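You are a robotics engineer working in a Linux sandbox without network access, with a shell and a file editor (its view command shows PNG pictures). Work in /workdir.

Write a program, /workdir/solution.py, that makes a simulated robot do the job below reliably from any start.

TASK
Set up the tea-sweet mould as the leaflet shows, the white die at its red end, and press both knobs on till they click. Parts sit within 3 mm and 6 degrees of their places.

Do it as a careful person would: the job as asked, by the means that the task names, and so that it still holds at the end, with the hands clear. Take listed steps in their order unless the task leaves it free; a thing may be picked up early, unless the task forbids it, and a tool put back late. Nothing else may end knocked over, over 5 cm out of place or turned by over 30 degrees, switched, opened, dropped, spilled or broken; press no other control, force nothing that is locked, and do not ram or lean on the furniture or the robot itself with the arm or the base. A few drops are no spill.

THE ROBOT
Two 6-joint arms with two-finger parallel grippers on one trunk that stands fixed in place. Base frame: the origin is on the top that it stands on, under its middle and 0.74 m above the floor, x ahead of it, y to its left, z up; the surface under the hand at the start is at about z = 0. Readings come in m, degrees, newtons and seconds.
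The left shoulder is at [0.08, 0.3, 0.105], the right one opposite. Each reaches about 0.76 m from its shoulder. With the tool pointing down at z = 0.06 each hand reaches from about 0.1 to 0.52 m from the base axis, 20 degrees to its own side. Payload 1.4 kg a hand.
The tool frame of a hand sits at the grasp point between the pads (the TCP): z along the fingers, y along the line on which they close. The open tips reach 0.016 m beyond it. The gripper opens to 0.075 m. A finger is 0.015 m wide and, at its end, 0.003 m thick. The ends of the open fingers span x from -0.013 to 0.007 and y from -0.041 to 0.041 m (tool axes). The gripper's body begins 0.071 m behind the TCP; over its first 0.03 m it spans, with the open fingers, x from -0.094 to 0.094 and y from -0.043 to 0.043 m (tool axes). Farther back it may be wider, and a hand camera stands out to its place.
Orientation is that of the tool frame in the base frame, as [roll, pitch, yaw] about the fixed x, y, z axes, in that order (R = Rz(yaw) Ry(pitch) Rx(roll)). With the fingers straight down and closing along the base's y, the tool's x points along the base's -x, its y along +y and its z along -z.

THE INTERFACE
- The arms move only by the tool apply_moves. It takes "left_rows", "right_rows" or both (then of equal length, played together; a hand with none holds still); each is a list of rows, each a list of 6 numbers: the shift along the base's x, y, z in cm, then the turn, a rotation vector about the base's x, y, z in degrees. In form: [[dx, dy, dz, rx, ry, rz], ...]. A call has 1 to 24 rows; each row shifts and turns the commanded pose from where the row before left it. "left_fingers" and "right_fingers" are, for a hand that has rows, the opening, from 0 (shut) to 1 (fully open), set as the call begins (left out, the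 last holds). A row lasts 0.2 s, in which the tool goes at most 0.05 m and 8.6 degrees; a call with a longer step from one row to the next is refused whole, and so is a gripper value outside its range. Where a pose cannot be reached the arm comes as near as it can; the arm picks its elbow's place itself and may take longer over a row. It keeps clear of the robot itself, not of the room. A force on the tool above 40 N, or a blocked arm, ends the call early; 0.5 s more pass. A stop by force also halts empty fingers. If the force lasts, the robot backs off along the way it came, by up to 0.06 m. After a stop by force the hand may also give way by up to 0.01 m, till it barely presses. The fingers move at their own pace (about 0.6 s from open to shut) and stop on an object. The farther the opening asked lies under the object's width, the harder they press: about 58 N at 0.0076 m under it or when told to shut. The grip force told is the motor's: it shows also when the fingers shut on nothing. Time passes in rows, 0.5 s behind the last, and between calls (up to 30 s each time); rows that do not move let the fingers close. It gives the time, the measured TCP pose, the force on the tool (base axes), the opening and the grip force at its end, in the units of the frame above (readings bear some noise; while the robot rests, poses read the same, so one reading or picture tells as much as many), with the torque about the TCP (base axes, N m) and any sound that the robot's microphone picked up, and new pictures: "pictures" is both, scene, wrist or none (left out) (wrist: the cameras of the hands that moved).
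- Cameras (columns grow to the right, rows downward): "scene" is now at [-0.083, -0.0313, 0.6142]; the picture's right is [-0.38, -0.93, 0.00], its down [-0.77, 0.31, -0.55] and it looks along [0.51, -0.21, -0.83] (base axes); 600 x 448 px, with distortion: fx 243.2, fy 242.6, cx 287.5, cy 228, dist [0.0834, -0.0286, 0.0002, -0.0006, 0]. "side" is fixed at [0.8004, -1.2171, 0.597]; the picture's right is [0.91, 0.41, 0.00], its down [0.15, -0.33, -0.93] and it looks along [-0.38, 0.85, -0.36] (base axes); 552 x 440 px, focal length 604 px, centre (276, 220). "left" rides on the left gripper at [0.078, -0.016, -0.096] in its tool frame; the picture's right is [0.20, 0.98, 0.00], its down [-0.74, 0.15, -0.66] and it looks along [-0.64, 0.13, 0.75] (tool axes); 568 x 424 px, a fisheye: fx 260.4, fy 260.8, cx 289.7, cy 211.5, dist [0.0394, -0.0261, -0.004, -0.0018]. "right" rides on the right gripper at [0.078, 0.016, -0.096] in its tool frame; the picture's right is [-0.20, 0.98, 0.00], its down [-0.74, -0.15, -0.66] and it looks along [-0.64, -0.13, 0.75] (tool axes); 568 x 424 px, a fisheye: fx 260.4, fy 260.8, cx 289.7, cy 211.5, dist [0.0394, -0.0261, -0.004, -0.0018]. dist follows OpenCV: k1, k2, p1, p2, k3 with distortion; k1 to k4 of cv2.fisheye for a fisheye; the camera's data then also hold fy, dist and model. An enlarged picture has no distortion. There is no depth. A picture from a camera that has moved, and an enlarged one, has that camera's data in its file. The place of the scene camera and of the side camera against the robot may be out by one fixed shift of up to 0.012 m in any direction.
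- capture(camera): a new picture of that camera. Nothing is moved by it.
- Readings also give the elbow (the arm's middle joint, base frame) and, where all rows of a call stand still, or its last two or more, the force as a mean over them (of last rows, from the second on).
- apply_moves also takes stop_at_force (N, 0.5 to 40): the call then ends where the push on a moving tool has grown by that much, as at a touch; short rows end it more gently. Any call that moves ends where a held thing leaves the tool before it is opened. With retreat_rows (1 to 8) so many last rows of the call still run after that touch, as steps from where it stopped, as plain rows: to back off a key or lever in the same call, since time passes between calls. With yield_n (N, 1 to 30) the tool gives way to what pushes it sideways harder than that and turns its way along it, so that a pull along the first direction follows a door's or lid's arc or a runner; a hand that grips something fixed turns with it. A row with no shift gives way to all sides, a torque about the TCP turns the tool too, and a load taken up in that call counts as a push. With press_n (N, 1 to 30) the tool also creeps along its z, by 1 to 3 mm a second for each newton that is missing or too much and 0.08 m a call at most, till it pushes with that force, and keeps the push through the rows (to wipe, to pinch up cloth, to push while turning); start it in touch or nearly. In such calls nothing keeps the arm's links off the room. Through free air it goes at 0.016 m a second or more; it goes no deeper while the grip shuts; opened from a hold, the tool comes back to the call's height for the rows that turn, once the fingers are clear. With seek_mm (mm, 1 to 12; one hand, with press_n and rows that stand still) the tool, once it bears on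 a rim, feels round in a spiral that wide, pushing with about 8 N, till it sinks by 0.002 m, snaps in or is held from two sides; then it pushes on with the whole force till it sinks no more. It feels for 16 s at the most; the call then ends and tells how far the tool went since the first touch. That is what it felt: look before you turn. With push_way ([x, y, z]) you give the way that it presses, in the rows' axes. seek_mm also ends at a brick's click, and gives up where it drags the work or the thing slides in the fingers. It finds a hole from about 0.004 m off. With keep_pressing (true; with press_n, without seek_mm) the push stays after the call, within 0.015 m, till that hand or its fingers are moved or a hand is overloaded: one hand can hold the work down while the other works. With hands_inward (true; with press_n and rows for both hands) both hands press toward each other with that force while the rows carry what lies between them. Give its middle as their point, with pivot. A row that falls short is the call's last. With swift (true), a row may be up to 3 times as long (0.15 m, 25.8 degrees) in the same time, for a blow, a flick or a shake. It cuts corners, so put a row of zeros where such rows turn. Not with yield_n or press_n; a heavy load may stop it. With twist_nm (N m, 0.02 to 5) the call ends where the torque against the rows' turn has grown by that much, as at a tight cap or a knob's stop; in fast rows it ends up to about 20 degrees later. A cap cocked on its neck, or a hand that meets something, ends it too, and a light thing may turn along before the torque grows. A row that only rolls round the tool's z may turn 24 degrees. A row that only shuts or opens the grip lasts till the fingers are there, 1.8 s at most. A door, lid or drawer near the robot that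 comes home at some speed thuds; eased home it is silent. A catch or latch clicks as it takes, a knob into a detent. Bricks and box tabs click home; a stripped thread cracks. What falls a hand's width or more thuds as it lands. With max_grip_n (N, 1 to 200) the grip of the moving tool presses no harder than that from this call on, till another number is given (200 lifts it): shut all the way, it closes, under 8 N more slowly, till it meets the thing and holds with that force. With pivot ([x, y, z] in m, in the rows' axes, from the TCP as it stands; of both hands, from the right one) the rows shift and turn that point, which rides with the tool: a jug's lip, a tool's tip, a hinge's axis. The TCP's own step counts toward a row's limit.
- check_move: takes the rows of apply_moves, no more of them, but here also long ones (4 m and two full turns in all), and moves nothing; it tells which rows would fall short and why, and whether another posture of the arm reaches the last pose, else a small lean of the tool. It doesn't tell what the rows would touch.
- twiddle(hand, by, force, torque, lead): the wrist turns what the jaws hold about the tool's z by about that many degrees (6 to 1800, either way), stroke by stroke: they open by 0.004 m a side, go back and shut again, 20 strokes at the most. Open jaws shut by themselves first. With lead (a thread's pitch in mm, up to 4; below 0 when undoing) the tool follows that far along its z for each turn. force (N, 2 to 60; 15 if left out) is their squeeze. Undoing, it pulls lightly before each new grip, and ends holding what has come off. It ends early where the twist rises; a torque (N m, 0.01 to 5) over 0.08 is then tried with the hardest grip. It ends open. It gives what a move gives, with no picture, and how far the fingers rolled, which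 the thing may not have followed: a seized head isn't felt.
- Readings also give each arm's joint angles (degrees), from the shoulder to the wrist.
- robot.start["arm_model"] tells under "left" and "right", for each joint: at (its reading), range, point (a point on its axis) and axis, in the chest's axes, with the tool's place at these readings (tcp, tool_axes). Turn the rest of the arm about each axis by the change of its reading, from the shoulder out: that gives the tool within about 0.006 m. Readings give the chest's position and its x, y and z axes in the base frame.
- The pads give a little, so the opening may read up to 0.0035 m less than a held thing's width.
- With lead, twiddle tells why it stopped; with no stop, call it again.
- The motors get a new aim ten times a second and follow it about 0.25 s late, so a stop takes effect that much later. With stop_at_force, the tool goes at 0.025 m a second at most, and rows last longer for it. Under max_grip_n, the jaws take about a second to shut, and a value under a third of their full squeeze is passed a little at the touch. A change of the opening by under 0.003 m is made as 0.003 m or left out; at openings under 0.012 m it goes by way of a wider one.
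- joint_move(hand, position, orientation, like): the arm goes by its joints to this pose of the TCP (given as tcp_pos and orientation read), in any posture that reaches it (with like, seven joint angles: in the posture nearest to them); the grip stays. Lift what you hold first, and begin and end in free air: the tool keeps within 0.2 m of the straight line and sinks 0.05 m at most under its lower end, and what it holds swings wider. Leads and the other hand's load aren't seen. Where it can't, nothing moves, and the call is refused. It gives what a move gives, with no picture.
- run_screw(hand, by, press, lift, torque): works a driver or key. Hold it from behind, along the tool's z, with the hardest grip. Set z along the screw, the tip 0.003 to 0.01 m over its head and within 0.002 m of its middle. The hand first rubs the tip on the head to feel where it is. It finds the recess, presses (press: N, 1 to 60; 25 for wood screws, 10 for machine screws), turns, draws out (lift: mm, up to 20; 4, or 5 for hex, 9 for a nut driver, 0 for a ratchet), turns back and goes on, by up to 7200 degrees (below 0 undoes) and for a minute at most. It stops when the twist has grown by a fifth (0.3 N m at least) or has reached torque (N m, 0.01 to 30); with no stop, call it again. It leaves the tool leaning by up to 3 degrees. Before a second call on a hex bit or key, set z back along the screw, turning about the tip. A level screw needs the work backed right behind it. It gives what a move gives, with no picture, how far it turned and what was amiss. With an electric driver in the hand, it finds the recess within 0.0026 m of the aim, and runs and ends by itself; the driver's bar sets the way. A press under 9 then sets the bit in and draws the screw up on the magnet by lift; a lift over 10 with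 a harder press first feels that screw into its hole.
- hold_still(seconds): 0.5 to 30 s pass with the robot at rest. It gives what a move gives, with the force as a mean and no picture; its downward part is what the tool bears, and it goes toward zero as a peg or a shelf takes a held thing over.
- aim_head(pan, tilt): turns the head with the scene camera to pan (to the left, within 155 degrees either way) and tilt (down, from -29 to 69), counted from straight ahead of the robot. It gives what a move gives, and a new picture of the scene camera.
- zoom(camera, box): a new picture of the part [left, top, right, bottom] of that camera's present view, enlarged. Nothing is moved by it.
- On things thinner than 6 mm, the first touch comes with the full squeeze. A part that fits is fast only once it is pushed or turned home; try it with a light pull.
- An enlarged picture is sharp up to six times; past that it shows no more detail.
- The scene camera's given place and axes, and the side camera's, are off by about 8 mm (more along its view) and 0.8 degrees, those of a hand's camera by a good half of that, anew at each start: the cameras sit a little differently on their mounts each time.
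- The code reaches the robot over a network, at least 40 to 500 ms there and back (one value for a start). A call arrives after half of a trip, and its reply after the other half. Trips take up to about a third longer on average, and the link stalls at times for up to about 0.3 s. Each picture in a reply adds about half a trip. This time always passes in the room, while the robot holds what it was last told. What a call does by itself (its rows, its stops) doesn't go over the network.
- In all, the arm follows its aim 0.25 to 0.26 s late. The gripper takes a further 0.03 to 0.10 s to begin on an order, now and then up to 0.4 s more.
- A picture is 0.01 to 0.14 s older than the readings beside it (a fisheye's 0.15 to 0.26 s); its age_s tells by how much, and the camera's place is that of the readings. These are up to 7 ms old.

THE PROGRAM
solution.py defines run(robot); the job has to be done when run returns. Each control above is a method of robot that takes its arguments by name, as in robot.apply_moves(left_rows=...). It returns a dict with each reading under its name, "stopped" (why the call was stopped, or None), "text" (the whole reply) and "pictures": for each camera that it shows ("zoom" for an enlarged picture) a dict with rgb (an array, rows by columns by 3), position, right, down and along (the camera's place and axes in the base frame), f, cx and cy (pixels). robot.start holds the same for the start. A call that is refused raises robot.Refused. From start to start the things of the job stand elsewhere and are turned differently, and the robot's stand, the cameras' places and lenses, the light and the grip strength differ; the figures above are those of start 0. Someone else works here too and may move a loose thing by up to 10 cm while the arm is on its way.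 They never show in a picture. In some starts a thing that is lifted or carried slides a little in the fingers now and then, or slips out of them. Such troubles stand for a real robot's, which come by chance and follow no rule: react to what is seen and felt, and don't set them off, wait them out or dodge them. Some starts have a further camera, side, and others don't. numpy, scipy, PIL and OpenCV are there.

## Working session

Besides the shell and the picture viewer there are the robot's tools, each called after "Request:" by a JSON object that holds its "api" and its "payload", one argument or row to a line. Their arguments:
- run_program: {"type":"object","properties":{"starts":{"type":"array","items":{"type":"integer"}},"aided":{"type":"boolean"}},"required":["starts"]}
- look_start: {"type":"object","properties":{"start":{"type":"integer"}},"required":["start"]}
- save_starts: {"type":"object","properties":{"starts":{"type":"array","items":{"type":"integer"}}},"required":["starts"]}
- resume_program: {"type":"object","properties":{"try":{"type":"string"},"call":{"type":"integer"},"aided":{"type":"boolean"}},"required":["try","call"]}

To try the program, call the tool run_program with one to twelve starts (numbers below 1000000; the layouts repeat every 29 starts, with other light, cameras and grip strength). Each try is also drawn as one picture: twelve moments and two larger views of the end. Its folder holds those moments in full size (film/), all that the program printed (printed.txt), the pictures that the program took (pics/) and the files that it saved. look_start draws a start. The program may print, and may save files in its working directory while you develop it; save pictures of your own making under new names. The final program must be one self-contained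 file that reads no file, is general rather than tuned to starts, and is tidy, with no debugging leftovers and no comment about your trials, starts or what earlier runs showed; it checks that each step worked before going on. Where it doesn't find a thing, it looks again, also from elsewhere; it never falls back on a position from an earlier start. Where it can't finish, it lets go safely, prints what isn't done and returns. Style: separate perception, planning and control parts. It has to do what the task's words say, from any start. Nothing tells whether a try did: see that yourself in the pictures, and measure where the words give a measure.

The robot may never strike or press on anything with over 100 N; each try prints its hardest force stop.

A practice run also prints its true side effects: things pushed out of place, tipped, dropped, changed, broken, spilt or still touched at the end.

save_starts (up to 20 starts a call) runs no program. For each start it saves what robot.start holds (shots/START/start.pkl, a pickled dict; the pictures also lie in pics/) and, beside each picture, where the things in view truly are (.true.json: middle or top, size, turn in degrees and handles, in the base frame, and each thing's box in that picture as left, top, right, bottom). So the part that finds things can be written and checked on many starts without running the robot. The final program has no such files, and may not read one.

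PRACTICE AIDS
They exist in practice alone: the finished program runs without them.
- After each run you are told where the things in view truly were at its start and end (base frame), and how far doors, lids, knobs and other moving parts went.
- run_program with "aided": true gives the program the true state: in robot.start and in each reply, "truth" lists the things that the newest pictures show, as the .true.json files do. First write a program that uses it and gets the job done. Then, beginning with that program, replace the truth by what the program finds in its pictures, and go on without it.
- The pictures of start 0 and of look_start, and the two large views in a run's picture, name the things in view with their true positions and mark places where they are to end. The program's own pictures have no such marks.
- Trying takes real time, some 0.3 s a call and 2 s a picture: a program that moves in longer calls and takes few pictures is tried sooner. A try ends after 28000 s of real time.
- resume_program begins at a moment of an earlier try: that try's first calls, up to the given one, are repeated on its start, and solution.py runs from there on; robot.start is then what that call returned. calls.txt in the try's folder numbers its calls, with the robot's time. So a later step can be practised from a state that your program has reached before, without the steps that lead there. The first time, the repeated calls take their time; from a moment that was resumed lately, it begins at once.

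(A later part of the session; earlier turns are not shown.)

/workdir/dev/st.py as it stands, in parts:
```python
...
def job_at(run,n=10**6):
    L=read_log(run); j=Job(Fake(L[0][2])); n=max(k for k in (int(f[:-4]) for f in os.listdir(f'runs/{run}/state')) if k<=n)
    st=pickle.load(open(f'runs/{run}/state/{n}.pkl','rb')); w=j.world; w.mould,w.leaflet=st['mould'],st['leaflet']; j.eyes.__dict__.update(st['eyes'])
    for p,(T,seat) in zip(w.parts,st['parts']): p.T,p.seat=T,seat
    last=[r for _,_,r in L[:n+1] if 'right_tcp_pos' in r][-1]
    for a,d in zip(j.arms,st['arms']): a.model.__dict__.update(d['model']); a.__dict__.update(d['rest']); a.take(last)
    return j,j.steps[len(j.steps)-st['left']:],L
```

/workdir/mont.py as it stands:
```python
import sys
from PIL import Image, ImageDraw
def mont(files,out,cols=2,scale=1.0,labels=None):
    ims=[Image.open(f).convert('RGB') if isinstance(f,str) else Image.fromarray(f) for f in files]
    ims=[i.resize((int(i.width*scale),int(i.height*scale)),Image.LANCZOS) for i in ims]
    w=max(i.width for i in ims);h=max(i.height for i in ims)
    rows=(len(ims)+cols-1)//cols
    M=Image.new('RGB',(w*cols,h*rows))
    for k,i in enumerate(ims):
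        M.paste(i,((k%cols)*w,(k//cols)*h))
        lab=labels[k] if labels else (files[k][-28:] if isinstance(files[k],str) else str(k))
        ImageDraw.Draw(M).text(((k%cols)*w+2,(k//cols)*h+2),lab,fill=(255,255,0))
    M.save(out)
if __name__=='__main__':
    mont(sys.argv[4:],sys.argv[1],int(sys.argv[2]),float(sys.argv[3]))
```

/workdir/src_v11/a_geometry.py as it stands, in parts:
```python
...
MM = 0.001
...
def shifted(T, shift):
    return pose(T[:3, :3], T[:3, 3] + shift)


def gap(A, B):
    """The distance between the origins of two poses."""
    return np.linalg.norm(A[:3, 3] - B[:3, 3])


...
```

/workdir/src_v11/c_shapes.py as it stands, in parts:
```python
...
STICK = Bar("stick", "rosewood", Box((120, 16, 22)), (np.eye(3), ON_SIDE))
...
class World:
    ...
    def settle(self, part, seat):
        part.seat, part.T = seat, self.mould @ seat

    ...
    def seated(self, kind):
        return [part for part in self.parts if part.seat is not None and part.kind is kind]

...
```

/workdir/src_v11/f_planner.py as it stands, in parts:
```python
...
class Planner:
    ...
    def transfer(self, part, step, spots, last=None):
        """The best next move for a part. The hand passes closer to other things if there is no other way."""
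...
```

```bash
cd /workdir; cat src/f_planner.py
```

```text
# =====================================================================================================
# Planning
# =====================================================================================================

TRAVEL_HEIGHT = 0.105       # of the lowest point of the hand and its load
ARM_FOOT = Cylinder((45, 0), (45, 130))
ARM_PLATE = Box((60, 200, 90))
JAWS = np.vstack([Hand(45 * MM).on_side(Hand.FINGER_SKIN[::2], side) for side in (-1, 1)] + [skin(Hand.PALM, 16 * MM)])


def elbow_room(model, q):
    """What is left of the room that the robot keeps between a hand and the foot and upper arm of its own arm."""
    if q[2] < 115 * DEG:
        return np.inf
    arm = model.kinematics
    T = shifted(arm.forward(q), -arm.foot)
    out = unit(apply(T, arm.wrist_in_tool) * (1, 1, 0))
    upper = out * np.sin(q[1]) + UP * np.cos(q[1])
    camera = apply(T @ model.given_mount, (0, 0, -16 * MM)) - out * arm.shoulder.imag - UP * arm.shoulder.real
    points = apply(T, JAWS)
    return min(min(ARM_FOOT.distance(points).min(), ARM_PLATE.distance(points).min()) - 18 * MM,
               np.linalg.norm(camera - upper * max(camera @ upper, 0)) - 62 * MM)


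def hand_attitude(heading, tilt=0.0, lean=0.0):
    """The hand points down and its camera looks towards `heading`; `tilt` lifts the fingers that way."""
    return rot(UP * heading) @ rot(X * lean) @ rot(Y * (np.pi - tilt))


@dataclass(eq=False)
class Grip:
    """A way to hold a part. The holds are the tool's poses in the part's frame."""
    cost: float
    hold: np.ndarray
    carried: np.ndarray         # the hold to reckon with, once the part is lifted
    askew: float = 0.0          # how much wider than the part the fingers may stay
    rest: np.ndarray = None     # how a toppled part comes to rest when it is set down

    @property
    def rights(self):
        return upright(self.rest)


def upright_grip(kind, tip_height, place, tilt, lean=0, skew=0):
    """A grip given in mm and degrees. The fingers turn the part square, and roll it by anything up to their own lean."""
    R, pivot = hand_attitude(skew * DEG, tilt * DEG, lean * DEG), pose(p=X * place * MM)
    height = tip_height * MM - kind.depth(np.eye(3)) - (Hand.TIP[:, ::2] @ R[2, ::2]).min()
    hold = pivot @ pose(R, UP * height - Hand.PAD * R[:, 2] * (1, 1, 0))
    carried = pivot @ pose(rot(-X * lean * DEG / 2) @ rot(-UP * skew * DEG)) @ inv(pivot) @ hold
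    cost = (tilt / 25) ** 2 + (place / 40) ** 2 + (lean / 15) ** 2 + (skew / 20) ** 2
    return Grip(cost, hold, carried, abs(lean) * 0.35 * MM)


@cache
def square_grips(kind):
    if kind is STICK:
        tip_height, places, tilts = 9.5, (19, 27, -32, -45), (0, 10, 20, 30, 38, 45, -15, -30)
    elif kind is BOARD:
        tip_height, places, tilts = 5, (0,), (0, 10, 20, -10)
    else:
        tip_height, places, tilts = 5.5 if kind is KNOB else 17, (0,), (0, 10, 20, 30, 38, 45, -12, -25, -35, -45)
    return [upright_grip(kind, tip_height, place, tilt) for place, tilt in itertools.product(places, tilts)]


@cache
def far_grips(kind):
    """The crooked ways to take a stick by its end when it is otherwise out of reach."""
    places, tilts = (-48, -38, 48), (-30, -15, 0, 15, 30, 38, 44)
    leans, skews = (-33, -24, -13, 0, 13, 24, 33), (-28, -14, 0, 14, 28)
    ways = itertools.product(places, tilts, leans, skews)
    return [upright_grip(kind, 9.5, *way) for way in ways if any(way[2:])] if kind is STICK else []


@cache
def end_grips():
    """The ways to take a stick by the end that stands out from under the board."""
    return [upright_grip(STICK, 9.5, place, tilt) for place in (47, 51) for tilt in (0, 10, 20, -12)]


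def turning_grip(kind, cost, axis, start, turn, pad, tilt, heading=0):
    """A grip on a part that has toppled by `start` degrees about a level axis, to turn it by `turn` degrees.

    A low hand cannot make a whole quarter turn, so the part is set down on an edge and falls the rest of the way.
    """
    R, end = hand_attitude(heading * DEG, tilt * DEG), round((start + turn) / 90) * 90
    before, on_edge, after = (pose(rot(axis * angle * DEG)) for angle in (start, start + turn, end))
    hold = inv(before) @ pose(R, np.array(pad) * MM - Hand.PAD * R[:, 2])
    carried = inv(after) @ shifted(on_edge, UP * (kind.depth(on_edge) - kind.depth(after))) @ hold
    askew = np.ptp(kind.solid.vertices @ hold[:3, 1]) - kind.width + MM * (kind is STICK)
    return Grip(cost, hold, carried, askew, (np.eye(3), ON_SIDE, ON_HEAD)[abs(end) // 90])


@cache
def lying_grips(kind):
    """The ways to take a part that lies on its side."""
    if kind is STICK:
        return [turning_grip(kind, (tilt / 25) ** 2 + 3 * (place == 0), X, side * 90, 0, (place, 0, 2 + tilt / 12), tilt)
                for side, place, tilt in itertools.product((-1, 1), (0, 38, -44), (0, 15, 30, 42))]
    near_top = (-0.35 * kind.solid.half[1] / MM, 0, 0)
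    return ([turning_grip(kind, (44 - tilt) / 7, Y, -90, tilt + 39, near_top, tilt) for tilt in (44, 37)]
            + [turning_grip(kind, (tilt / 25 - 0.6) ** 2 + (heading != 0) * 2, Y, start, 0, (0, 0, 0), tilt, heading)
               for start, heading, tilt in itertools.product((-90, 90), (0, -25, 25, 90), (-44, -30, -15, 0, 15, 30, 42))])


@cache
def inverted_grips(kind):
    """The ways to take a die or knob that stands on its head: to lay it down, or only to move it."""
    return ([turning_grip(kind, (44 - tilt) / 7, Y, -180, tilt + 30, (0, 0, 0), tilt) for tilt in (44, 37)]
            + [turning_grip(kind, 5 + (tilt / 25) ** 2, Y, -180, 0, (0, 0, 3), tilt) for tilt in (-30, -15, 0, 20)])


def tool_poses(kind, T, hold):
    """The tool's poses for this hold on a part at T. A round part is gripped across its level diameter."""
    poses = [T @ turn @ hold for turn in kind.turns]
    return [P for P in poses if P[2, 2] < 0 and not (kind.round and abs(P[2, 1]) > 0.13)]


def backed_off(tool):
    return tool @ pose(p=(0, 0, -0.07))


def wide_opening(kind):
    return min(kind.width + 22 * MM, MAX_OPENING)


def loose_opening(kind):
    return kind.width + 7 * MM


@dataclass
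class Transfer:
    cost: float
    arm: object
    grip: Grip
    pick: np.ndarray            # the tool's pose at the part
    spot: np.ndarray = None     # where the part is set down for another grip; None if it goes to its seat


@dataclass
class Stroke:
    """A way to draw a part over the table under a fingertip."""
    cost: float
    arm: object
    touch: np.ndarray           # the tool's pose at the part
    tip: np.ndarray             # the point that touches, in the tool's frame
    shift: np.ndarray


def cheapest(plans):
    return min((plan for plan in plans if plan and plan.cost < np.inf), key=lambda plan: plan.cost, default=None)


class Planner:
    def __init__(self, world, arms):
        self.world, self.arms = world, arms
        self.failures = []
        self.caution = 1.0      # the share of the usual room that is kept around things

    @contextmanager
    def trying(self, T):
        """Notes the tool pose if something goes wrong with it, so that other ways are preferred from then on."""
        try:
            yield
        except Mishap:
            self.failures.append(T)
            raise

    def mistrust(self, T):
        """The cost of a tool pose for being like those that failed."""
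        turns = [angle_between(failed, T) for failed in self.failures if gap(failed, T) < 0.03]
        return sum(2 * np.exp(-(turn / (20 * DEG)) ** 2) for turn in turns)

    # ----- clearance and reach -----

    def obstacles(self, but=None):
        """Solids with their poses and the room that their uncertain places call for."""
        world = self.world
        found = [(MOULD.solid, world.mould, 0.0)] + [(PEG.solid, world.mould @ flat_pose(at * MM, 0), 0.0) for at in PEGS]
        found += [(part.kind.solid, part.T, 2 * MM * (part.seat is None)) for part in world.parts
                  if part.T is not None and part is not but]
        found += [(LEAFLET.solid, world.leaflet, 8 * MM), (MAST.solid, world.mast, 3 * MM), (MAST.POLE, world.mast, 6 * MM)]
        found = [(solid, T, room * self.caution) for solid, T, room in found]
        return found + [(ARM_FOOT, pose(p=arm.model.foot), 10 * MM) for arm in self.arms]

    @staticmethod
    def clearance(points, obstacles):
        low, high = points.min(0) - 0.05, points.max(0) + 0.05
        least = 0.05
        for solid, T, room in obstacles:
            corners = apply(T, solid.vertices)
            if (corners.max(0) > low).all() and (corners.min(0) < high).all():
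                least = min(least, solid.distance(apply(inv(T), points)).min() - room)
        return least

    @staticmethod
    def strain(model, T):
        """Grows as the joints near their limits, and is infinite where the pose cannot be reached."""
        q = model.joints(T)
        slack = model.kinematics.slack(q)
        if slack.min() < 2.5 * DEG:
            return np.inf
        room = elbow_room(model, q)
        if room < -3 * MM:
            return np.inf
        stretch = max(STEADY_BEND - model.bend(q), 0) / (8 * DEG)
        return 2 * np.exp(-slack / (12 * DEG)).sum() + (q[5] / (150 * DEG)) ** 2 + 3 * np.exp(-room / (6 * MM)) + stretch

    def best_pose(self, arm, options, opening, but, floor=0.0, rise=0.02, nearby=0.0, least=1.5 * MM):
        """The best of these tool poses, which the hand comes down to, and its cost."""
        skin, obstacles = Hand(opening).skin(), self.obstacles(but)
        costs = [max(self.strain(arm.model, shifted(T, UP * z)) for z in (0, rise))
                 + nearby * angle_between(arm.tool, T) + self.mistrust(T) for T in options]
        best = (np.inf, None)
        for i in np.argsort(costs):
            if costs[i] >= best[0]:
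                break
            points = apply(options[i], skin)
            heights, lean = points[:, 2] - floor, abs(options[i][2, 1])     # a leaning hand may brush the floor
            if heights.min() < (3 - 13 * lean) * MM or heights[-len(Hand.BODY_SKIN):].min() < 10 * MM:
                continue
            room = self.clearance(np.vstack([points + UP * z for z in (0, 0.015, 0.035, 0.06)]), obstacles)
            cost = costs[i] + np.exp(-room / (5 * MM)) * 3
            if room > least and cost < best[0]:
                best = (cost, options[i])
        return best

    # ----- grips -----

    def placing(self, arm, kind, hold, goal, entry=0.0, lenient=False):
        """The cost and the tool pose for bringing a held part to `goal`. If `lenient`, the hand may brush things."""
        floor, least = (-15 * MM, -MM) if lenient else (0.0, 1.5 * MM)
        return self.best_pose(arm, tool_poses(kind, goal, hold), loose_opening(kind), None, floor, entry + 0.02, least=least)

    def seating(self, arm, grip, step):
        """The cost of bringing the step's part to its seat in this grip."""
        return self.placing(arm, step.kind, grip.hold, self.world.mould @ step.seat, step.entry)[0]

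    def picking(self, part, grips, last):
        """The picks that these grips allow, the best first. Those like the `last` one are preferred."""
        floor, picks = min(part.T[2, 3] - part.kind.depth(part.T), 2 * TRAY_FLOOR), []
        for arm, grip in itertools.product(self.arms, grips):
            same = last is not None and arm is last.arm
            options = tool_poses(part.kind, part.T, grip.hold)
            cost, T = self.best_pose(arm, options, wide_opening(part.kind), part, floor, nearby=1.5 * same)
            if T is not None:
                picks.append(Transfer(grip.cost + cost - 0.6 * (same and grip is last.grip), arm, grip, T))
        return sorted(picks, key=lambda pick: pick.cost)

    def swings_clear(self, part, pick):
        return self.clearance(apply(pick.pick @ inv(pick.grip.carried), part.kind.skin), self.obstacles(part)) > 2 * MM

    def transfer(self, part, step, spots, last=None):
        """The best next move for a part. The hand passes closer to other things if there is no other way."""
        for self.caution in (1.0, 0.0):
            plan = self.delivery(part, step, spots, last) if upright(part.T) else self.righting(part, spots, last)
            if plan:
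                break
        self.caution = 1.0
        return plan

    def delivery(self, part, step, spots, last):
        """The best way to bring a part to its seat: in one go, or by way of one of the bare `spots`."""
        kind, start = part.kind, part.T
        picks = self.picking(part, square_grips(kind), last)
        part.T = None
        plans = [replace(pick, cost=pick.cost + self.seating(pick.arm, pick.grip, step)) for pick in picks]
        part.T = start
        if all(plan.cost > 5 for plan in plans):
            picks += [pick for pick in self.picking(part, far_grips(kind), last) if self.swings_clear(part, pick)]
            for first in sorted(picks, key=lambda pick: pick.cost)[:3]:
                plan = self.stopover(first, kind, spots, step)
                if plan and gap(plan.spot, start) > 0.05:
                    plans.append(replace(plan, cost=plan.cost + 2))
                    break
        return cheapest(plans)

    def free_spots(self, kind, spots, arms, reach=0.33, turns=(0,), rest=np.eye(3)):
        """Poses of the part on bare table, about this far from these arms, and turned by these degrees from their way."""
        feet = np.array([arm.model.foot for arm in arms])
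        awkward = ((np.linalg.norm(spots[:, None] - feet, axis=2) - reach) ** 2).sum(1)
        obstacles, room, found = self.obstacles(), 0.015 if kind is BOARD else 0.03, []
        for spot in spots[np.argsort(awkward)][::7]:
            if len(found) >= 14 * len(turns):
                break
            if all(np.linalg.norm(spot[:2] - T[:2, 3]) > 0.035 for T in found):
                way = yaw_of(self.world.mould) if kind is BOARD else np.arctan2(*(spot - feet[-1])[1::-1])
                poses = [flat_pose(*spot[:2], kind.depth(rest), way + turn * DEG) @ pose(rest) for turn in turns]
                found += [T for T in poses if self.clearance(apply(T, kind.skin), obstacles) > room]
        return found

    def by_way_of(self, pick, kind, places, onward=lambda T: 0.0):
        """The pick with the best of these places to set the part down; `onward` is the cost of going on from one."""
        costs = [self.placing(pick.arm, kind, pick.grip.carried, T)[0] for T in places]
        return cheapest(replace(pick, cost=pick.cost + cost + onward(T), spot=T)
                        for cost, T in zip(costs, places) if cost < np.inf)

    def stopover(self, pick, kind, spots, step):
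        """The pick with a bare place from where the part is best brought to its seat."""
        grips = square_grips(kind)
        taker = min(self.arms, key=lambda arm: min(grip.cost + self.seating(arm, grip, step) for grip in grips))
        return self.by_way_of(pick, kind, self.free_spots(kind, spots, (pick.arm, taker)),
                              lambda T: self.placing(taker, kind, grips[0].hold, T)[0])

    def righting(self, part, spots, last):
        """The best way to stand a toppled part up, or else to bring it a step nearer to that."""
        kind = part.kind
        picks = self.picking(part, lying_grips(kind) if lying(part.T) else inverted_grips(kind), last)
        if kind is STICK:       # it is passed to the other hand
            return cheapest(picks)

        def plan(pick):
            if pick.grip.rights:
                return self.by_way_of(pick, kind, self.free_spots(kind, spots, [pick.arm], 0.22))
            rest = pick.grip.rest
            following = (lying_grips(kind) if lying(rest) else inverted_grips(kind))[0].hold
            places = self.free_spots(kind, spots, [pick.arm], 0.28, (-90, -45, -135, 0, 180) if lying(rest) else (0,), rest)
            return self.by_way_of(pick, kind, places,
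                                  lambda T: min(self.placing(arm, kind, following, T)[0] for arm in self.arms))

        return (cheapest(map(plan, [pick for pick in picks if pick.grip.rights][:3]))
                or cheapest(map(plan, [pick for pick in picks if not pick.grip.rights][:3])))

    def meeting(self, giver):
        """Where a stick that is held on its side is best passed on: the giver's tool pose, and the other hand's pick.

        The stick points ahead, between the arms, and each hand leans halfway to its own side.
        """
        taker, hand, found = self.arms[giver is self.arms[0]], Hand(wide_opening(STICK)).skin(), []
        for ahead, flip in itertools.product((0.25, 0.31, 0.37), (0, np.pi)):
            stick = pose(rot(X * (np.sign(giver.model.foot[1]) * np.pi / 4 + flip)), (ahead, 0, 0.18))
            for giving in tool_poses(STICK, stick, giver.load.hold):
                effort, near = self.best_pose(giver, [giving], giver.opening, None)[0], KDTree(apply(giving, hand))
                for grip, rest in itertools.product(square_grips(STICK), (np.eye(3), ON_HEAD)):
                    for T in tool_poses(STICK, stick @ pose(rest), grip.hold) if grip.cost < 1.5 else ():
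                        crowding = 20 * np.exp(-near.query(apply(T, hand))[0].min() / (12 * MM))
                        cost = effort + self.best_pose(taker, [T], wide_opening(STICK), None)[0] + crowding
                        found.append((giving, Transfer(cost, taker, grip, T)))
        best = min(found, key=lambda option: option[1].cost)
        if best[1].cost > 12:
            raise Mishap("the hands have no room to pass the stick on")
        return best

    def strokes(self, stick, bare):
        """The ways in which a nearly level hand can draw a stick that is out of reach nearer, to a `bare` place."""
        tips = np.vstack([Hand(MAX_OPENING).on_side(Hand.TIP[2:4], side) for side in (-1, 1)])
        for arm, end, pitch, roll in itertools.product(self.arms, (-1, 1), (66, 70, 73, 76), (-85, 85)):
            foot, point = arm.model.foot, apply(stick.T, X * end * 0.038) + UP * stick.kind.depth(stick.T)
            out = unit((point - foot) * (1, 1, 0))
            shifts = (bare - point) * (1, 1, 0)
            misses = abs(np.linalg.norm(bare - foot, axis=1) - 0.63) + 0.5 * np.linalg.norm(shifts, axis=1)
            shift = shifts[np.argmin(misses)]
            R = hand_attitude(np.arctan2(out[1], out[0]), pitch * DEG) @ rot(UP * roll * DEG)
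            tip = tips[np.argsort(tips @ R[2])[:2]].mean(0)
            touch = pose(R, point + out * 6 * MM - R @ tip)
            if shift @ out < -0.03 and misses.min() < 0.12:
                costs = [self.best_pose(arm, [shifted(touch, shift * share)], MAX_OPENING, stick)[0] for share in (0, 0.5, 1)]
                yield Stroke(max(costs) + pitch / 20, arm, touch, tip, shift)

    def lay_by(self, arm, spots):
        """A bare place where the arm can set down what it holds."""
        kind, hold = arm.load.part.kind, arm.load.hold
        places = [T for rest in kind.rests for T in self.free_spots(kind, spots, [arm], 0.3, (0, 90), rest)]
        return min(places, key=lambda T: self.placing(arm, kind, hold, T, lenient=True)[0]
                   + 3 * gap(T, arm.tool) + 5 * lying(T))

    # ----- ways -----

    def way_out(self, arm):
        """The level shift after which the hand and its load have room to rise."""
        points = np.vstack([apply(arm.held, arm.load.part.kind.skin), apply(arm.tool, Hand(arm.opening).skin())])
        sweep, obstacles = np.vstack([points + UP * z for z in (0, 0.02, 0.04)]), self.obstacles()
        shifts = [arm.tool[:3, 1] * (1, 1, 0) * across * MM for across in range(-36, 37, 4)]
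        rooms = [min(self.clearance(sweep + shift, obstacles), 14 * MM) for shift in shifts]
        return shifts[np.argmax(rooms - 0.1 * np.linalg.norm(shifts, axis=1))]

    def route(self, arm, goal):
        """Joint angles that lead up, over and down to the joint angles `goal`, or as near as the arm is steady."""
        model, skin, obstacles = arm.model, Hand(arm.opening).skin(), self.obstacles()
        if arm.load:
            skin = np.vstack([skin, apply(inv(arm.load.hold), arm.load.part.kind.skin)])

        def rise(q, height):
            T, bend = model.tool(q), np.clip(model.bend(q), LEAST_BEND, STEADY_BEND)
            lift = height - apply(T, skin)[:, 2].min()
            lifts = np.linspace(0, lift, max(int(lift / 0.015) + 2, 1))[1:]
            return [q] + [model.nearest_joints(shifted(T, UP * z), bend) for z in lifts]

        def drawn_in(q):
            return np.r_[q[0], 5 * DEG, 100 * DEG, 68 * DEG, np.pi / 2, q[5]]

        goal, best = model.nearest_joints(model.tool(goal), STEADY_BEND), (-np.inf, None)
        for height, draw_in in itertools.product((TRAVEL_HEIGHT, TRAVEL_HEIGHT + 0.04), ((), (0,), (1,), (0, 1))):
            up, down = rise(arm.q, height), rise(goal, height)[::-1]
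            over = between([up[-1], *(drawn_in((up[-1], down[0])[end]) for end in draw_in), down[0]], 6 * DEG)
            rooms = [min(self.clearance(apply(model.tool(q), skin), obstacles), elbow_room(model, q) + 10 * MM) for q in over]
            spare = min(rooms) - min(rooms[0], rooms[-1], 15 * MM)
            if spare > best[0]:
                best = (spare, up + over + down)
            if spare > -MM:
                break
        return best[1]

    def viewpoints(self, arm):
        """Joint angles from which the hand's camera sees the mould, the best first, then ever more different ones."""
        model, mould, skin, obstacles = arm.model, self.world.mould, Hand(MAX_OPENING).skin(), self.obstacles()
        marks = apply(mould, line((-190, 0, MOULD_TOP), (190, 0, MOULD_TOP), 20)[0])
        options = []
        for along, turn, (tilt, lean, z) in itertools.product(np.arange(-0.24, 0.2, 0.06), (-75, -40, 0, 40, 75), (
                (0, 0, 0.14), (10, 10, 0.17), (10, -10, 0.15), (25, 0, 0.16), (-12, 0, 0.14))):
            place = apply(mould, (along, 0, z))
            radial = np.arctan2(*(place - model.foot)[1::-1])
            T = pose(rot(UP * radial) @ rot(-Y * tilt * DEG) @ hand_attitude(turn * DEG, 0, lean * DEG), place)
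            x, y, depth = apply(inv(T @ model.given_mount), marks).T
            seen = ((np.hypot(x, y) < 1.3 * depth) & (-0.75 * depth < y) & (y < 0.1 * depth) & (depth < 0.3)).sum()
            if seen >= 11 and self.strain(model, T) < 3 and self.clearance(apply(T, skin), obstacles) > 0.035:
                options.append((seen, model.joints(T)))
        chosen = [max(options, key=lambda option: option[0] - abs(option[1][5]))[1]] if options else []
        while 0 < len(chosen) < min(len(options), 10):
            chosen.append(max(options, key=lambda option: min(
                np.linalg.norm((option[1] - q) * (1.5, 1, 1, 1, 2, 0.6)) for q in chosen))[1])
        return chosen

    def lookouts(self, places):
        """For each of these places on the table that a hand's camera can look down at: the arm and its joint angles."""
        obstacles, skin = self.obstacles(), Hand(MAX_OPENING).skin()
        for place in places:
            options = []
            for arm, heading, tilt in itertools.product(self.arms, np.radians(np.arange(0, 360, 30)), (0, 25 * DEG)):
                ahead = rot(UP * heading) @ X * (0.02 + 0.3 * tilt)
                T = pose(hand_attitude(heading, tilt), place - ahead + UP * 0.135)
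                options.append((self.strain(arm.model, T) + 3 * tilt, arm, T))
            for strain, arm, T in sorted(options, key=lambda option: option[0]):
                if strain < 5 and self.clearance(apply(T, skin), obstacles) > 0.015:
                    yield arm, arm.model.joints(T)
                    break

    @staticmethod
    def parking(arm):
        foot = arm.model.foot
        side = np.sign(foot[1])
        return arm.model.joints(pose(hand_attitude(side * 70 * DEG), foot + (0.09, side * 0.25, 0.15)))


def between(postures, step):
    """The postures, with more between them so that no joint moves farther than `step` at a time."""
    path = [postures[0]]
    for a, b in zip(postures, postures[1:]):
        path += list(np.linspace(a, b, int(np.ceil(abs(b - a).max() / step)) + 1)[1:])
    return path
```

```bash
cd /workdir; P=runs/041_start352/pics; ls $P | grep png | sed -n '110,150p' | tr '\n' ' '; python mont.py v/m.png 4 0.52 $P/160_right.png $P/161_zoom.png $P/166_right.png $P/167_zoom.png $P/174_right.png $P/175_zoom.png $P/188_right.png $P/189_zoom.png $P/192_right.png $P/193_zoom.png $P/208_right.png $P/209_zoom.png; sed -n '140,300p' runs/041_start352/calls.txt | cut -c1-40 | tr '\n' ';'
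```

```text
248_zoom.png 249_zoom.png 250_zoom.png 251_zoom.png 252_zoom.png 253_zoom.png 254_zoom.png 256_right.png 257_zoom.png 259_right.png 260_zoom.png 264_scene.png 265_zoom.png 266_zoom.png 267_zoom.png 268_zoom.png 269_zoom.png 270_zoom.png 271_zoom.png 273_right.png 274_zoom.png 276_right.png 277_zoom.png 279_right.png 280_zoom.png 283_right.png 288_scene.png 289_zoom.png 290_zoom.png 291_zoom.png 292_zoom.png 293_zoom.png 294_zoom.png 295_zoom.png 297_right.png 299_right.png 301_right.png 302_zoom.png 304_right.png 305_zoom.png 307_right.png 140 321.0 s apply_moves;141 322.6 s apply_moves;142 326.3 s apply_moves;143 326.4 s capture;144 326.7 s zoom;145 327.9 s apply_moves;146 333.3 s apply_moves;147 333.4 s capture;148 333.7 s zoom;149 334.1 s zoom;150 334.4 s zoom;151 334.5 s zoom;152 334.7 s zoom;153 334.9 s zoom;154 335.1 s zoom;155 340.8 s apply_moves;156 342.4 s apply_moves;157 342.6 s capture;158 342.8 s zoom;159 351.8 s apply_moves;160 352.0 s capture;161 352.2 s zoom;162 359.1 s apply_moves;163 363.5 s apply_moves;164 363.6 s capture;165 363.9 s zoom;166 364.4 s zoom;167 364.6 s zoom;168 364.9 s zoom;169 365.0 s zoom;170 365.2 s zoom;171 365.4 s zoom;172 372.4 s apply_moves;173 372.6 s capture;174 372.9 s zoom;175 382.2 s apply_moves;176 382.3 s capture;177 382.5 s zoom;178 389.6 s apply_moves;179 394.0 s apply_moves;180 394.1 s capture;181 394.4 s zoom;182 394.9 s zoom;183 395.1 s zoom;184 395.3 s zoom;185 395.5 s zoom;186 395.7 s zoom;187 395.9 s zoom;188 402.9 s apply_moves;189 403.0 s capture;190 403.6 s zoom;191 412.6 s apply_moves;192 412.7 s capture;193 412.9 s zoom;194 419.4 s apply_moves;195 423.8 s apply_moves;196 424.0 s capture;197 424.2 s zoom;198 424.7 s zoom;199 424.9 s zoom;200 425.1 s zoom;201 425.3 s zoom;202 425.5 s zoom;203 425.6 s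 zoom;204 432.4 s apply_moves;205 432.5 s capture;206 432.8 s zoom;207 441.5 s apply_moves;208 441.6 s capture;209 441.9 s zoom;210 448.4 s apply_moves;211 452.8 s apply_moves;212 452.9 s capture;213 453.1 s zoom;214 453.6 s zoom;215 453.8 s zoom;216 454.0 s zoom;217 454.2 s zoom;218 454.4 s zoom;219 454.6 s zoom;220 461.4 s apply_moves;221 461.6 s capture;222 461.8 s zoom;223 470.9 s apply_moves;224 471.0 s capture;225 471.2 s zoom;226 478.1 s apply_moves;227 482.5 s apply_moves;228 482.6 s capture;229 482.9 s zoom;230 483.4 s zoom;231 483.6 s zoom;232 483.7 s zoom;233 483.9 s zoom;234 484.1 s zoom;235 484.3 s zoom;236 491.2 s apply_moves;237 491.4 s capture;238 491.9 s zoom;239 494.9 s apply_moves;240 495.0 s capture;241 495.6 s zoom;242 498.5 s apply_moves;243 498.6 s capture;244 498.9 s zoom;245 504.8 s apply_moves;246 505.6 s apply_moves;247 505.7 s capture;248 506.9 s apply_moves;249 512.4 s apply_moves;250 513.4 s apply_moves;251 513.5 s capture;252 513.8 s zoom;253 514.2 s zoom;254 514.4 s zoom;255 514.6 s zoom;256 514.8 s zoom;257 515.0 s zoom;258 515.2 s zoom;259 520.7 s apply_moves;260 520.8 s capture;261 523.5 s apply_moves;262 523.6 s capture;263 530.4 s apply_moves;264 530.5 s capture;265 531.1 s zoom;266 534.0 s apply_moves;267 534.1 s capture;268 534.6 s zoom;269 540.4 s apply_moves;270 540.5 s capture;271 540.8 s zoom;272 546.4 s apply_moves;273 551.9 s apply_moves;274 552.7 s apply_moves;275 552.8 s capture;276 553.1 s zoom;277 559.4 s apply_moves;278 559.5 s capture;279 559.7 s zoom;280 565.6 s apply_moves;281 567.0 s apply_moves;282 571.2 s apply_moves;283 571.4 s capture;284 571.7 s zoom;285 575.3 s apply_moves;286 578.7 s apply_moves;287 580.4 s apply_moves;288 583.2 s apply_moves;289 583.3 s capture;290 583.5 s zoom;291 588.5 s apply_moves;292 588.7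 s capture;293 588.8 s zoom;294 593.5 s apply_moves;295 596.3 s apply_moves;296 597.3 s apply_moves;297 598.7 s apply_moves;298 602.4 s apply_moves;299 602.5 s capture;300 602.6 s zoom;
```

View /workdir/v/m.png

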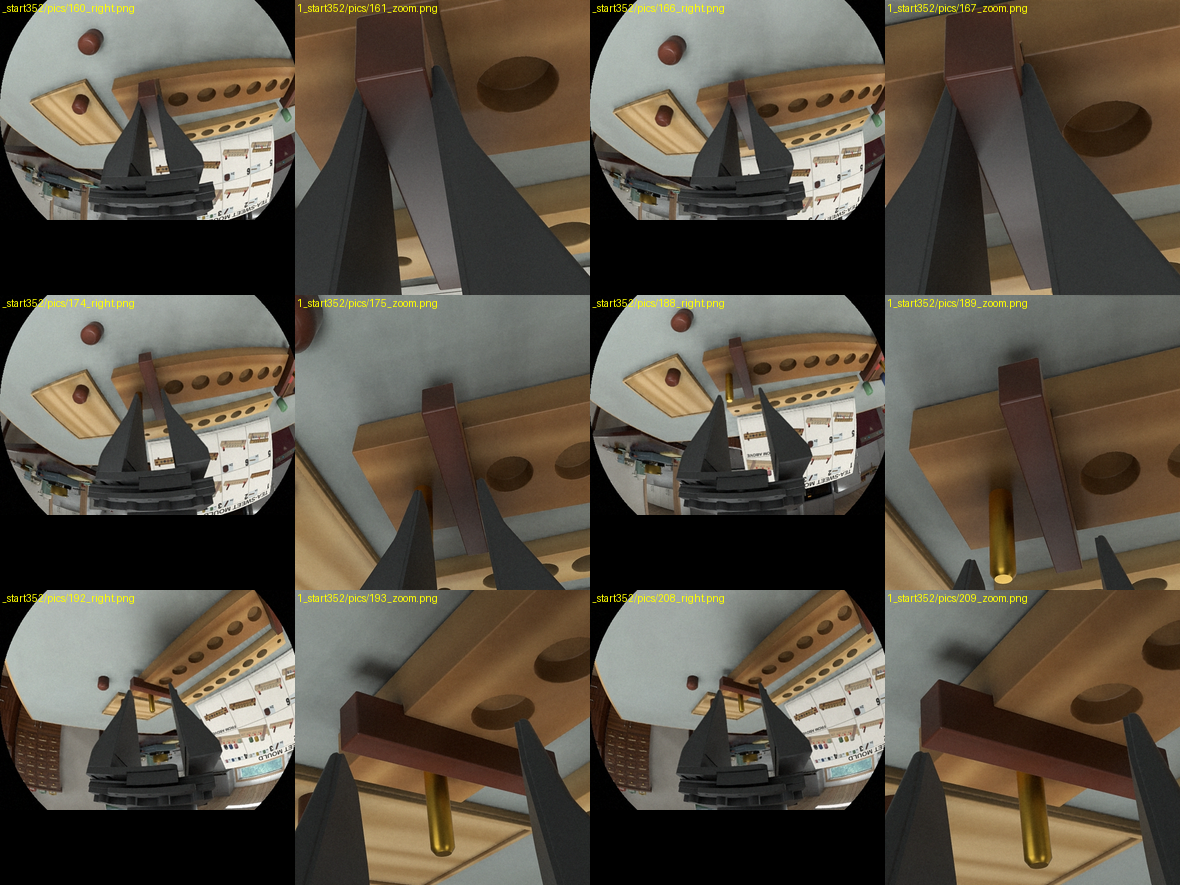

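```bash
cd /workdir; cat dev/st.py; for d in runs/0[23]*_start*; do s=${d##*start}; if [ $((s%29)) = 4 ] && [ -d $d/state ]; then echo $d $(ls $d/state | tr '\n' ' '); fi; done; grep -n "def at_rest" -A14 src/c_shapes.py; grep -n "^STICK\|^MOULD\|^PEG\|^BOARD\|^KNOB" -A2 src/c_shapes.py; grep -n "def floor_at" -A10 src/c_shapes.py
```

```text
"""job_at(run, n): the Job as it was at the last checkpoint up to call n."""
exec(open('/workdir/dev/env.py').read())
import os
from lay import things
class Fake:
    def __init__(s,st): s.start=st
def job_at(run,n=10**6):
    L=read_log(run); j=Job(Fake(L[0][2])); n=max(k for k in (int(f[:-4]) for f in os.listdir(f'runs/{run}/state')) if k<=n)
    st=pickle.load(open(f'runs/{run}/state/{n}.pkl','rb')); w=j.world; w.mould,w.leaflet=st['mould'],st['leaflet']; j.eyes.__dict__.update(st['eyes'])
    for p,(T,seat) in zip(w.parts,st['parts']): p.T,p.seat=T,seat
    last=[r for _,_,r in L[:n+1] if 'right_tcp_pos' in r][-1]
    for a,d in zip(j.arms,st['arms']): a.model.__dict__.update(d['model']); a.__dict__.update(d['rest']); a.take(last)
    return j,j.steps[len(j.steps)-st['left']:],L
runs/024_start265 144.pkl 79.pkl
runs/024_start294 158.pkl 86.pkl
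runs/035_start1019 144.pkl 176.pkl 203.pkl 228.pkl 252.pkl 276.pkl 309.pkl 346.pkl 373.pkl 401.pkl 78.pkl
107:    def at_rest(self, T):
108-        """The pose made square with the table."""
109-        if lying(T):
110-            return flat_pose(*T[:3, 3], np.arctan2(T[0, 2], -T[1, 2])) @ pose(ON_SIDE)
111-        if self.round:
112-            return pose(None if upright(T) else ON_HEAD, T[:3, 3])
113-        return flat_pose(*T[:3, 3], yaw_of(T))
114-
115-    def attitudes(self, T):
116-        """Poses at the place of T in all the ways that the part may have come to rest."""
117-        place = flat_pose(*T[:3, 3], yaw_of(T))
118-        return [place @ turn @ pose(rest) for rest in self.rests
119-                for turn in (self.turns[::2] if lying(rest) else self.turns[:1])]
120-
121-    def edges(self, eye):
85:PEGS = (-160, 160)
86:MOULD_TOP, SOCKET_DEPTH, GROOVE_DEPTH, PEG_TOP = 28, 11, 6, 76
87-TRAY_FLOOR = 7 * MM
88-ON_SIDE, ON_HEAD = rot(X * np.pi / 2), rot(X * np.pi)
--
238:MOULD = Mould()
239-LEAFLET = Leaflet()
240:PEG = Kind("peg", "brass", Cylinder((6, MOULD_TOP), (6, PEG_TOP - 3), (4, PEG_TOP)))
241:BOARD = Plank("board", "light wood", Box((356, 54, 20)), [(at, 15.2) for at in SOCKETS] + [(at, 6.5) for at in PEGS])
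242:STICK = Bar("stick", "rosewood", Box((120, 16, 22)), (np.eye(3), ON_SIDE))
243:KNOB = Kind("knob", "rosewood", Cylinder((13, -13), (13, 8.5), (10.85, 11.3), (9.15, 13)), (np.eye(3), ON_SIDE))
244-DIES = [Die(colour) for colour in DIE_ORDER]
245-
391:    def floor_at(self, points):
392-        x, y = abs(apply(inv(self.mould), points).T[:2] / MM)
393-        level = sum((x < plank.x) & (y < plank.y) for plank in (MOULD, BOARD)[:len(self.floors()) - 1])
394-        return np.array(self.floors())[level]
395-
396-    def seated(self, kind):
397-        return [part for part in self.parts if part.seat is not None and part.kind is kind]
398-
399-    def loose(self, kind=None):
400-        return [part for part in self.parts if part.seat is None and kind in (None, part.kind)]
```

```bash
cd /workdir; python build.py; cat > dev/q21.py <<'EOF'
"""Can a stick that lies slid in its groove be taken again?"""
exec(open('/workdir/dev/st.py').read())
import io,contextlib
for run,n in (('024_start265',144),('035_start1019',144),('040_start337',130),('040_start340',130)):
    j,left,L=job_at(run,n); w=j.world
    for k in (0,1):
        step=j.steps[k]; p=min(w.seated(STICK),key=lambda p:gap(p.seat,step.seat)); seat=p.seat; o=[]
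        for dy,dz in ((2.5,0),(-2.5,0),(2.5,-1),(2.5,-2),(2.5,1),(8,0),(-8,0)):
            p.seat=None; p.T=w.mould@shifted(step.seat,np.array([0,dy,dz])*MM)
            plan=j.planner.transfer(p,step,j.eyes.spots)
            o.append(None if plan is None else (plan.arm.hand[0],round(plan.cost,1),plan.spot is not None))
        w.settle(p,seat); print(run,k,o,flush=True)
EOF
python dev/q21.py 2>&1 | tail -12; sed -n '/^class Hand/,/^class /p' src/c_shapes.py | head -70
```

```text
2442 lines
024_start265 0 [('r', 3.8, False), ('r', 3.4, False), ('r', 3.9, False), ('r', 4.1, False), ('r', 3.6, False), ('r', 4.0, False), ('r', 3.2, False)]
024_start265 1 [('r', 4.0, False), ('r', 3.7, False), ('r', 4.2, False), ('r', 4.4, False), ('r', 3.8, False), ('r', 4.4, False), ('r', 3.5, False)]
035_start1019 0 [('r', 3.8, False), ('r', 3.4, False), ('r', 3.9, False), ('r', 4.1, False), ('r', 3.6, False), ('r', 4.0, False), ('r', 3.2, False)]
035_start1019 1 [('r', 4.0, False), ('r', 3.7, False), ('r', 4.2, False), ('r', 4.4, False), ('r', 3.8, False), ('r', 4.4, False), ('r', 3.5, False)]
040_start337 0 [('r', 3.7, False), ('r', 3.4, False), ('r', 3.9, False), ('r', 4.1, False), ('r', 3.5, False), ('r', 3.9, False), ('r', 3.2, False)]
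040_start337 1 [('r', 4.0, False), ('r', 3.7, False), ('r', 4.2, False), ('r', 4.4, False), ('r', 3.8, False), ('r', 4.4, False), ('r', 3.5, False)]
040_start340 0 [('r', 3.7, False), ('r', 3.4, False), ('r', 3.9, False), ('r', 4.1, False), ('r', 3.6, False), ('r', 4.0, False), ('r', 3.2, False)]
040_start340 1 [('r', 4.1, False), ('r', 3.8, False), ('r', 4.3, False), ('r', 4.5, False), ('r', 3.9, False), ('r', 4.5, False), ('r', 3.6, False)]
class Hand:
    """The gripper at a given opening, in the tool frame."""

    solid_colour = False
    PAD = 10 * MM       # how far beyond the tool's origin a part is gripped
    TIP = np.array([(7, 0, 16), (-5.5, 0, 16), (7, 2.6, 16), (-5.5, 2.6, 16),
                    (7, 0, -12), (7, 7, -12), (-29, 0, -12), (-29, 7, -12)]) * MM
    ROOT = np.array([(7, 0, -12), (7, 7, -12), (-29, 0, -12), (-29, 7, -12), (-54, 1, -39), (-54, 19, -39),
                     (7, 2, -52), (7, 25, -52), (-54, 2, -52), (-54, 25, -52)]) * MM
    SLIDE = Box((102, 28, 19), (-43, 14, -61.5)).vertices
    PALM = Box((102, 96, 26), (-43, 0, -76)).vertices
    MOTOR = Cylinder((32, -188), (32, -88)).vertices - X * 44.5 * MM
    CAMERA = Box((30, 56, 30), (91, 0, -108)).vertices
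    BRACKET = Box((90, 40, 24), (35, 0, -116)).vertices
    RIDGES = (((6.1, 2.2, 14), (6.1, 6.3, -9)), ((6.3, 7.5, -14), (6.4, 15.8, -34)),
              ((-5.5, -0.6, 14), (-27.2, 0.1, -10)), ((-30.5, 0.4, -14), (-46.9, 1.6, -32)))
    FINGER_SKIN = np.vstack([skin(TIP, 4 * MM), skin(ROOT, 7 * MM), skin(SLIDE, 16 * MM)])
    BODY_SKIN = np.vstack([skin(body, 16 * MM) for body in (PALM, MOTOR, CAMERA, BRACKET)])

    def __init__(self, opening):
        self.opening = opening

    def on_side(self, points, side):
        return (points + Y * self.opening / 2) * (1, side, 1)

    def bodies(self, sides=(-1, 1)):
        """The convex pieces that the hand's camera sees, with the fingers on these sides."""
        return ([self.on_side(piece, side) for piece in (self.TIP, self.ROOT) for side in sides]
                + [self.on_side(self.SLIDE, side) for side in (-1, 1)] + [self.PALM])

    def skin(self):
        return np.vstack([self.on_side(self.FINGER_SKIN, side) for side in (-1, 1)] + [self.BODY_SKIN])

    def edges(self, eye):
        points, tangents = joined(line(a, b, 11) for a, b in self.RIDGES)
        return np.vstack([self.on_side(points, side) for side in (-1, 1)]), np.vstack([tangents * (1, -1, 1), tangents])


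# =====================================================================================================
# The steps of the job, and what is known of the table
# =====================================================================================================

@dataclass
class Step:
```

```bash
cd /workdir; cat dev/env.py; cat runs/041_start352/pics/188_right.json; echo; cat runs/041_start352/pics/189_zoom.json; echo; sed -n 1,80p dev/dbg.py
```

```text
import sys,glob,pickle,time
sys.path.insert(0,'/workdir'); sys.path.insert(0,'/workdir/dev')
from dbg import *
STATE["out"]="/workdir/v/dbg"
for _f in sorted(glob.glob('/workdir/src/*.py')): exec(compile(''.join(l if '#FINAL' not in l else '\n' for l in open(_f)),_f,'exec'))
from mont import mont
np.set_printoptions(linewidth=200,suppress=True,precision=2)
S6=np.array([1e3]*3+[180/np.pi]*3)
def load(run):
    L=pickle.load(open(f'/workdir/runs/{run}/log.pkl','rb')); out=[]; last=None
    for n,k,r in L:
        if 'right_tcp_pos' in r: last=r
        for c,P in r.get('pictures',{}).items(): out.append((k.get('camera',c),c=='zoom',P,last,n))
    return L,out
def overlay(v,items,sc=1.5,crop=None):
    im=np.clip(v.image-4,0,255); im=np.where((v.hidden>0)[...,None],im*.75+[30,0,30],im).astype(np.uint8); im=cv2.resize(im,None,fx=sc,fy=sc,interpolation=cv2.INTER_CUBIC)
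    for shape,T in items:
        for q in project_edges(v,T,shape)[1]: cv2.circle(im,tuple((((q+.5)*sc-.5)*8).round().astype(int).tolist()),6,(0,255,255),-1,cv2.LINE_AA,3)
    if crop is not None: im=im[int(crop[1]*sc):int(crop[3]*sc),int(crop[0]*sc):int(crop[2]*sc)]
    return im
PAL={"table":(90,130,130),"white":(255,255,255),"black":(0,0,0),"blue":(0,0,255),"green":(0,220,0),"pink":(255,130,220),"yellow":(255,255,0),"rosewood":(130,0,40),"tray wood":(90,60,20),"mould wood":(230,120,30),"light wood":(230,200,130),"red":(255,0,0)}
def classes(v): return sum(v.share(c)[...,None]*np.array(PAL[c]) for c in COLOURS).astype(np.uint8)
{"position": [0.3399, -0.3591, 0.1801], "right": [-0.5078, 0.8549, 0.106], "down": [0.4899, 0.1855, 0.8519], "along": [0.7086, 0.4845, -0.513], "f": 260.4, "cx": 289.7, "cy": 211.5, "fy": 260.8, "dist": [0.0394, -0.0261, -0.004, -0.0018], "model": "fisheye", "age_s": 0.227}
{"position": [0.3399, -0.3591, 0.1801], "right": [-0.5078, 0.8549, 0.106], "down": [0.49, 0.1855, 0.8519], "along": [0.7085, 0.4845, -0.5131], "f": 826.3, "cx": 293.8, "cy": 569.5, "age_s": 0.23}
"""Development hooks: log, overlays, record and replay."""
import sys,os,pickle,time,json,glob,numpy as np,cv2
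np.set_printoptions(linewidth=220,suppress=True,precision=2,legacy='1.25')
S6=np.array([1e3]*3+[180/np.pi]*3)
STATE={'n':0,'t':0,'k':0,'out':'dbg','pe':None,'save':True}
class Rec:
    def __init__(s,robot):
        s._r=robot; s.Refused=robot.Refused; s.start=robot.start; dbg_start(s); s.f=open('log.pkl','wb'); s._put('start',{},s.start)
    def _put(s,n,k,r):
        r=dict(r); r['pictures']={c:{a:b for a,b in P.items() if a!='rgb'} for c,P in r.get('pictures',{}).items()}
        pickle.dump((n,k,r),s.f); s.f.flush()
    def __getattr__(s,n):
        f=getattr(s._r,n)
        def g(**k):
            STATE['n']+=1
            try: r=f(**k)
            except s.Refused as e:
                s._put(n,k,{'refused':str(e)}); print('REFUSED',n,e); raise
            STATE['t']=r.get('t',STATE['t']); s._put(n,k,r); return r
        return g
def read_log(run):
    f=open(f'/workdir/runs/{run}/log.pkl','rb'); L=[]; files=[p for p in sorted(glob.glob(f'/workdir/runs/{run}/pics/*.png'),key=lambda p:int(os.path.basename(p).split('_')[0])) if '/000_' not in p]
    while True:
        try: L.append(pickle.load(f))
        except EOFError: return L
        for c,P in L[-1][2]['pictures'].items(): P['file']=(files.pop(0) if files else None) if len(L)>1 else f'/workdir/runs/{run}/pics/000_{c}.png'
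def with_rgb(run,i,r):
    r=dict(r); r['pictures']={c:dict(P,rgb=cv2.imread(P['file'])[...,::-1].copy()) for c,P in r.get('pictures',{}).items()}; return r
class End(BaseException): pass
class Replay:
    class Refused(Exception): pass
    def __init__(s,run): s.run=run; s.L=read_log(run); s.i=0; s.start=with_rgb(run,0,s.L[0][2]); STATE['n']=0; STATE['k']=0
    def __getattr__(s,n):
        def g(**k):
            j=s.i+1
            while j<len(s.L) and s.L[j][0]=='apply_moves' and n!='apply_moves': j+=1
            if j>=len(s.L): raise End()
            if n=='apply_moves' and s.L[j][0]!=n: return s.last
            if s.L[j][0]!=n: print('diverged',n,s.L[j][0]); raise End()
            s.i=STATE['n']=j; r=s.L[j][2]
            if 'refused' in r: raise s.Refused(r['refused'])
            if 't' in r: s.last=r
            return with_rgb(s.run,j,r)
        return g
def dbg_wrap(robot): return robot if isinstance(robot,Replay) else Rec(robot)
def dbg(tag,views,items,*args,unhide=False):
    print(f"[{STATE['n']} {STATE['t']:.0f}s] {tag}:",*[round(a,2) if isinstance(a,float) else a for a in args],flush=True,file=out())
    if not views or not STATE['save']: return
    pe=sys._getframe(1).f_globals['project_edges']; ims=[]
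    for v in views:
        im=np.clip(v.image-4,0,255); im=np.where((v.hidden>0)[...,None],im*.85+[18,0,18],im).astype(np.uint8); h=v.hidden
        if unhide: v.hidden=v.blind
        for shape,T in items:
            for q in pe(v,T,shape)[1]: cv2.circle(im,tuple((q*8).round().astype(int).tolist()),5,(0,255,255),-1,cv2.LINE_AA,3)
        v.hidden=h; ims.append(im)
    H=max(i.shape[0] for i in ims); ims=[np.pad(i,((0,H-i.shape[0]),(0,600-i.shape[1]),(0,0))) for i in ims]
    im=np.hstack(ims) if len(ims)<6 else np.vstack([np.hstack(ims[:3]),np.hstack(ims[3:6])])
    os.makedirs(STATE['out'],exist_ok=True); cv2.imwrite(f"{STATE['out']}/{STATE['n']:03d}_{tag.replace(' ','_')}.jpg",im[...,::-1],[1,92])

def out():
    if STATE['out']!='dbg': return sys.stdout
    if 'f' not in STATE: STATE['f']=open('dbg.txt','w')
    return STATE['f']
SKIP=("left_","right_","chest","head","t:","right joints","left joints")
def dbg_reply(arm,reply):
    extra=[l for l in reply['text'].splitlines() if not l.startswith(SKIP)]
    if extra or reply['stopped']: dbg('reply',[],[],reply['stopped'],extra,[k for k in reply if not k.startswith(SKIP+('text','pictures','stopped')) and k!='t'])
def dbg_trace(e):
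    import traceback
    dbg('MISHAP',[],[],repr(e))
    if type(e).__name__!='Mishap': traceback.print_exc(file=out()); print('BUG',repr(e))
def dbg_checkpoint(job,left):
    w,e=job.world,job.eyes
    st=dict(left=len(left),mould=w.mould,leaflet=w.leaflet,parts=[(p.T,p.seat) for p in w.parts],eyes={k:v for k,v in e.__dict__.items() if k not in('robot','world','decoys','glimpses')},active=job.active and job.active.hand,
      arms=[dict(model={k:v for k,v in a.model.__dict__.items() if k!='kinematics'},kin=a.model.kinematics.__dict__,rest={k:v for k,v in a.__dict__.items() if k in('command','adrift','bias')}) for a in job.arms])
    dbg('checkpoint',[],[],len(left))
    if STATE['out']=='dbg': os.makedirs('state',exist_ok=True); pickle.dump(st,open(f"state/{STATE['n']}.pkl",'wb'))
def dbg_resume(job,left):
    if job.robot.start['t']<1: return False
    run,n=open('/workdir/dev/resume.txt').read().split(); st=pickle.load(open(f'/workdir/runs/{run}/state/{n}.pkl','rb')); w=job.world
```

Request:
{"api": "save_starts", "payload": {
  "starts": [352,350]
}}

```text
shots/352: start.pkl, pics/000_scene.true.json, pics/000_right.true.json, pics/000_left.true.json, pics/000_side.true.json
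shots/350: start.pkl, pics/000_scene.true.json, pics/000_right.true.json, pics/000_left.true.json, pics/000_side.true.json
```

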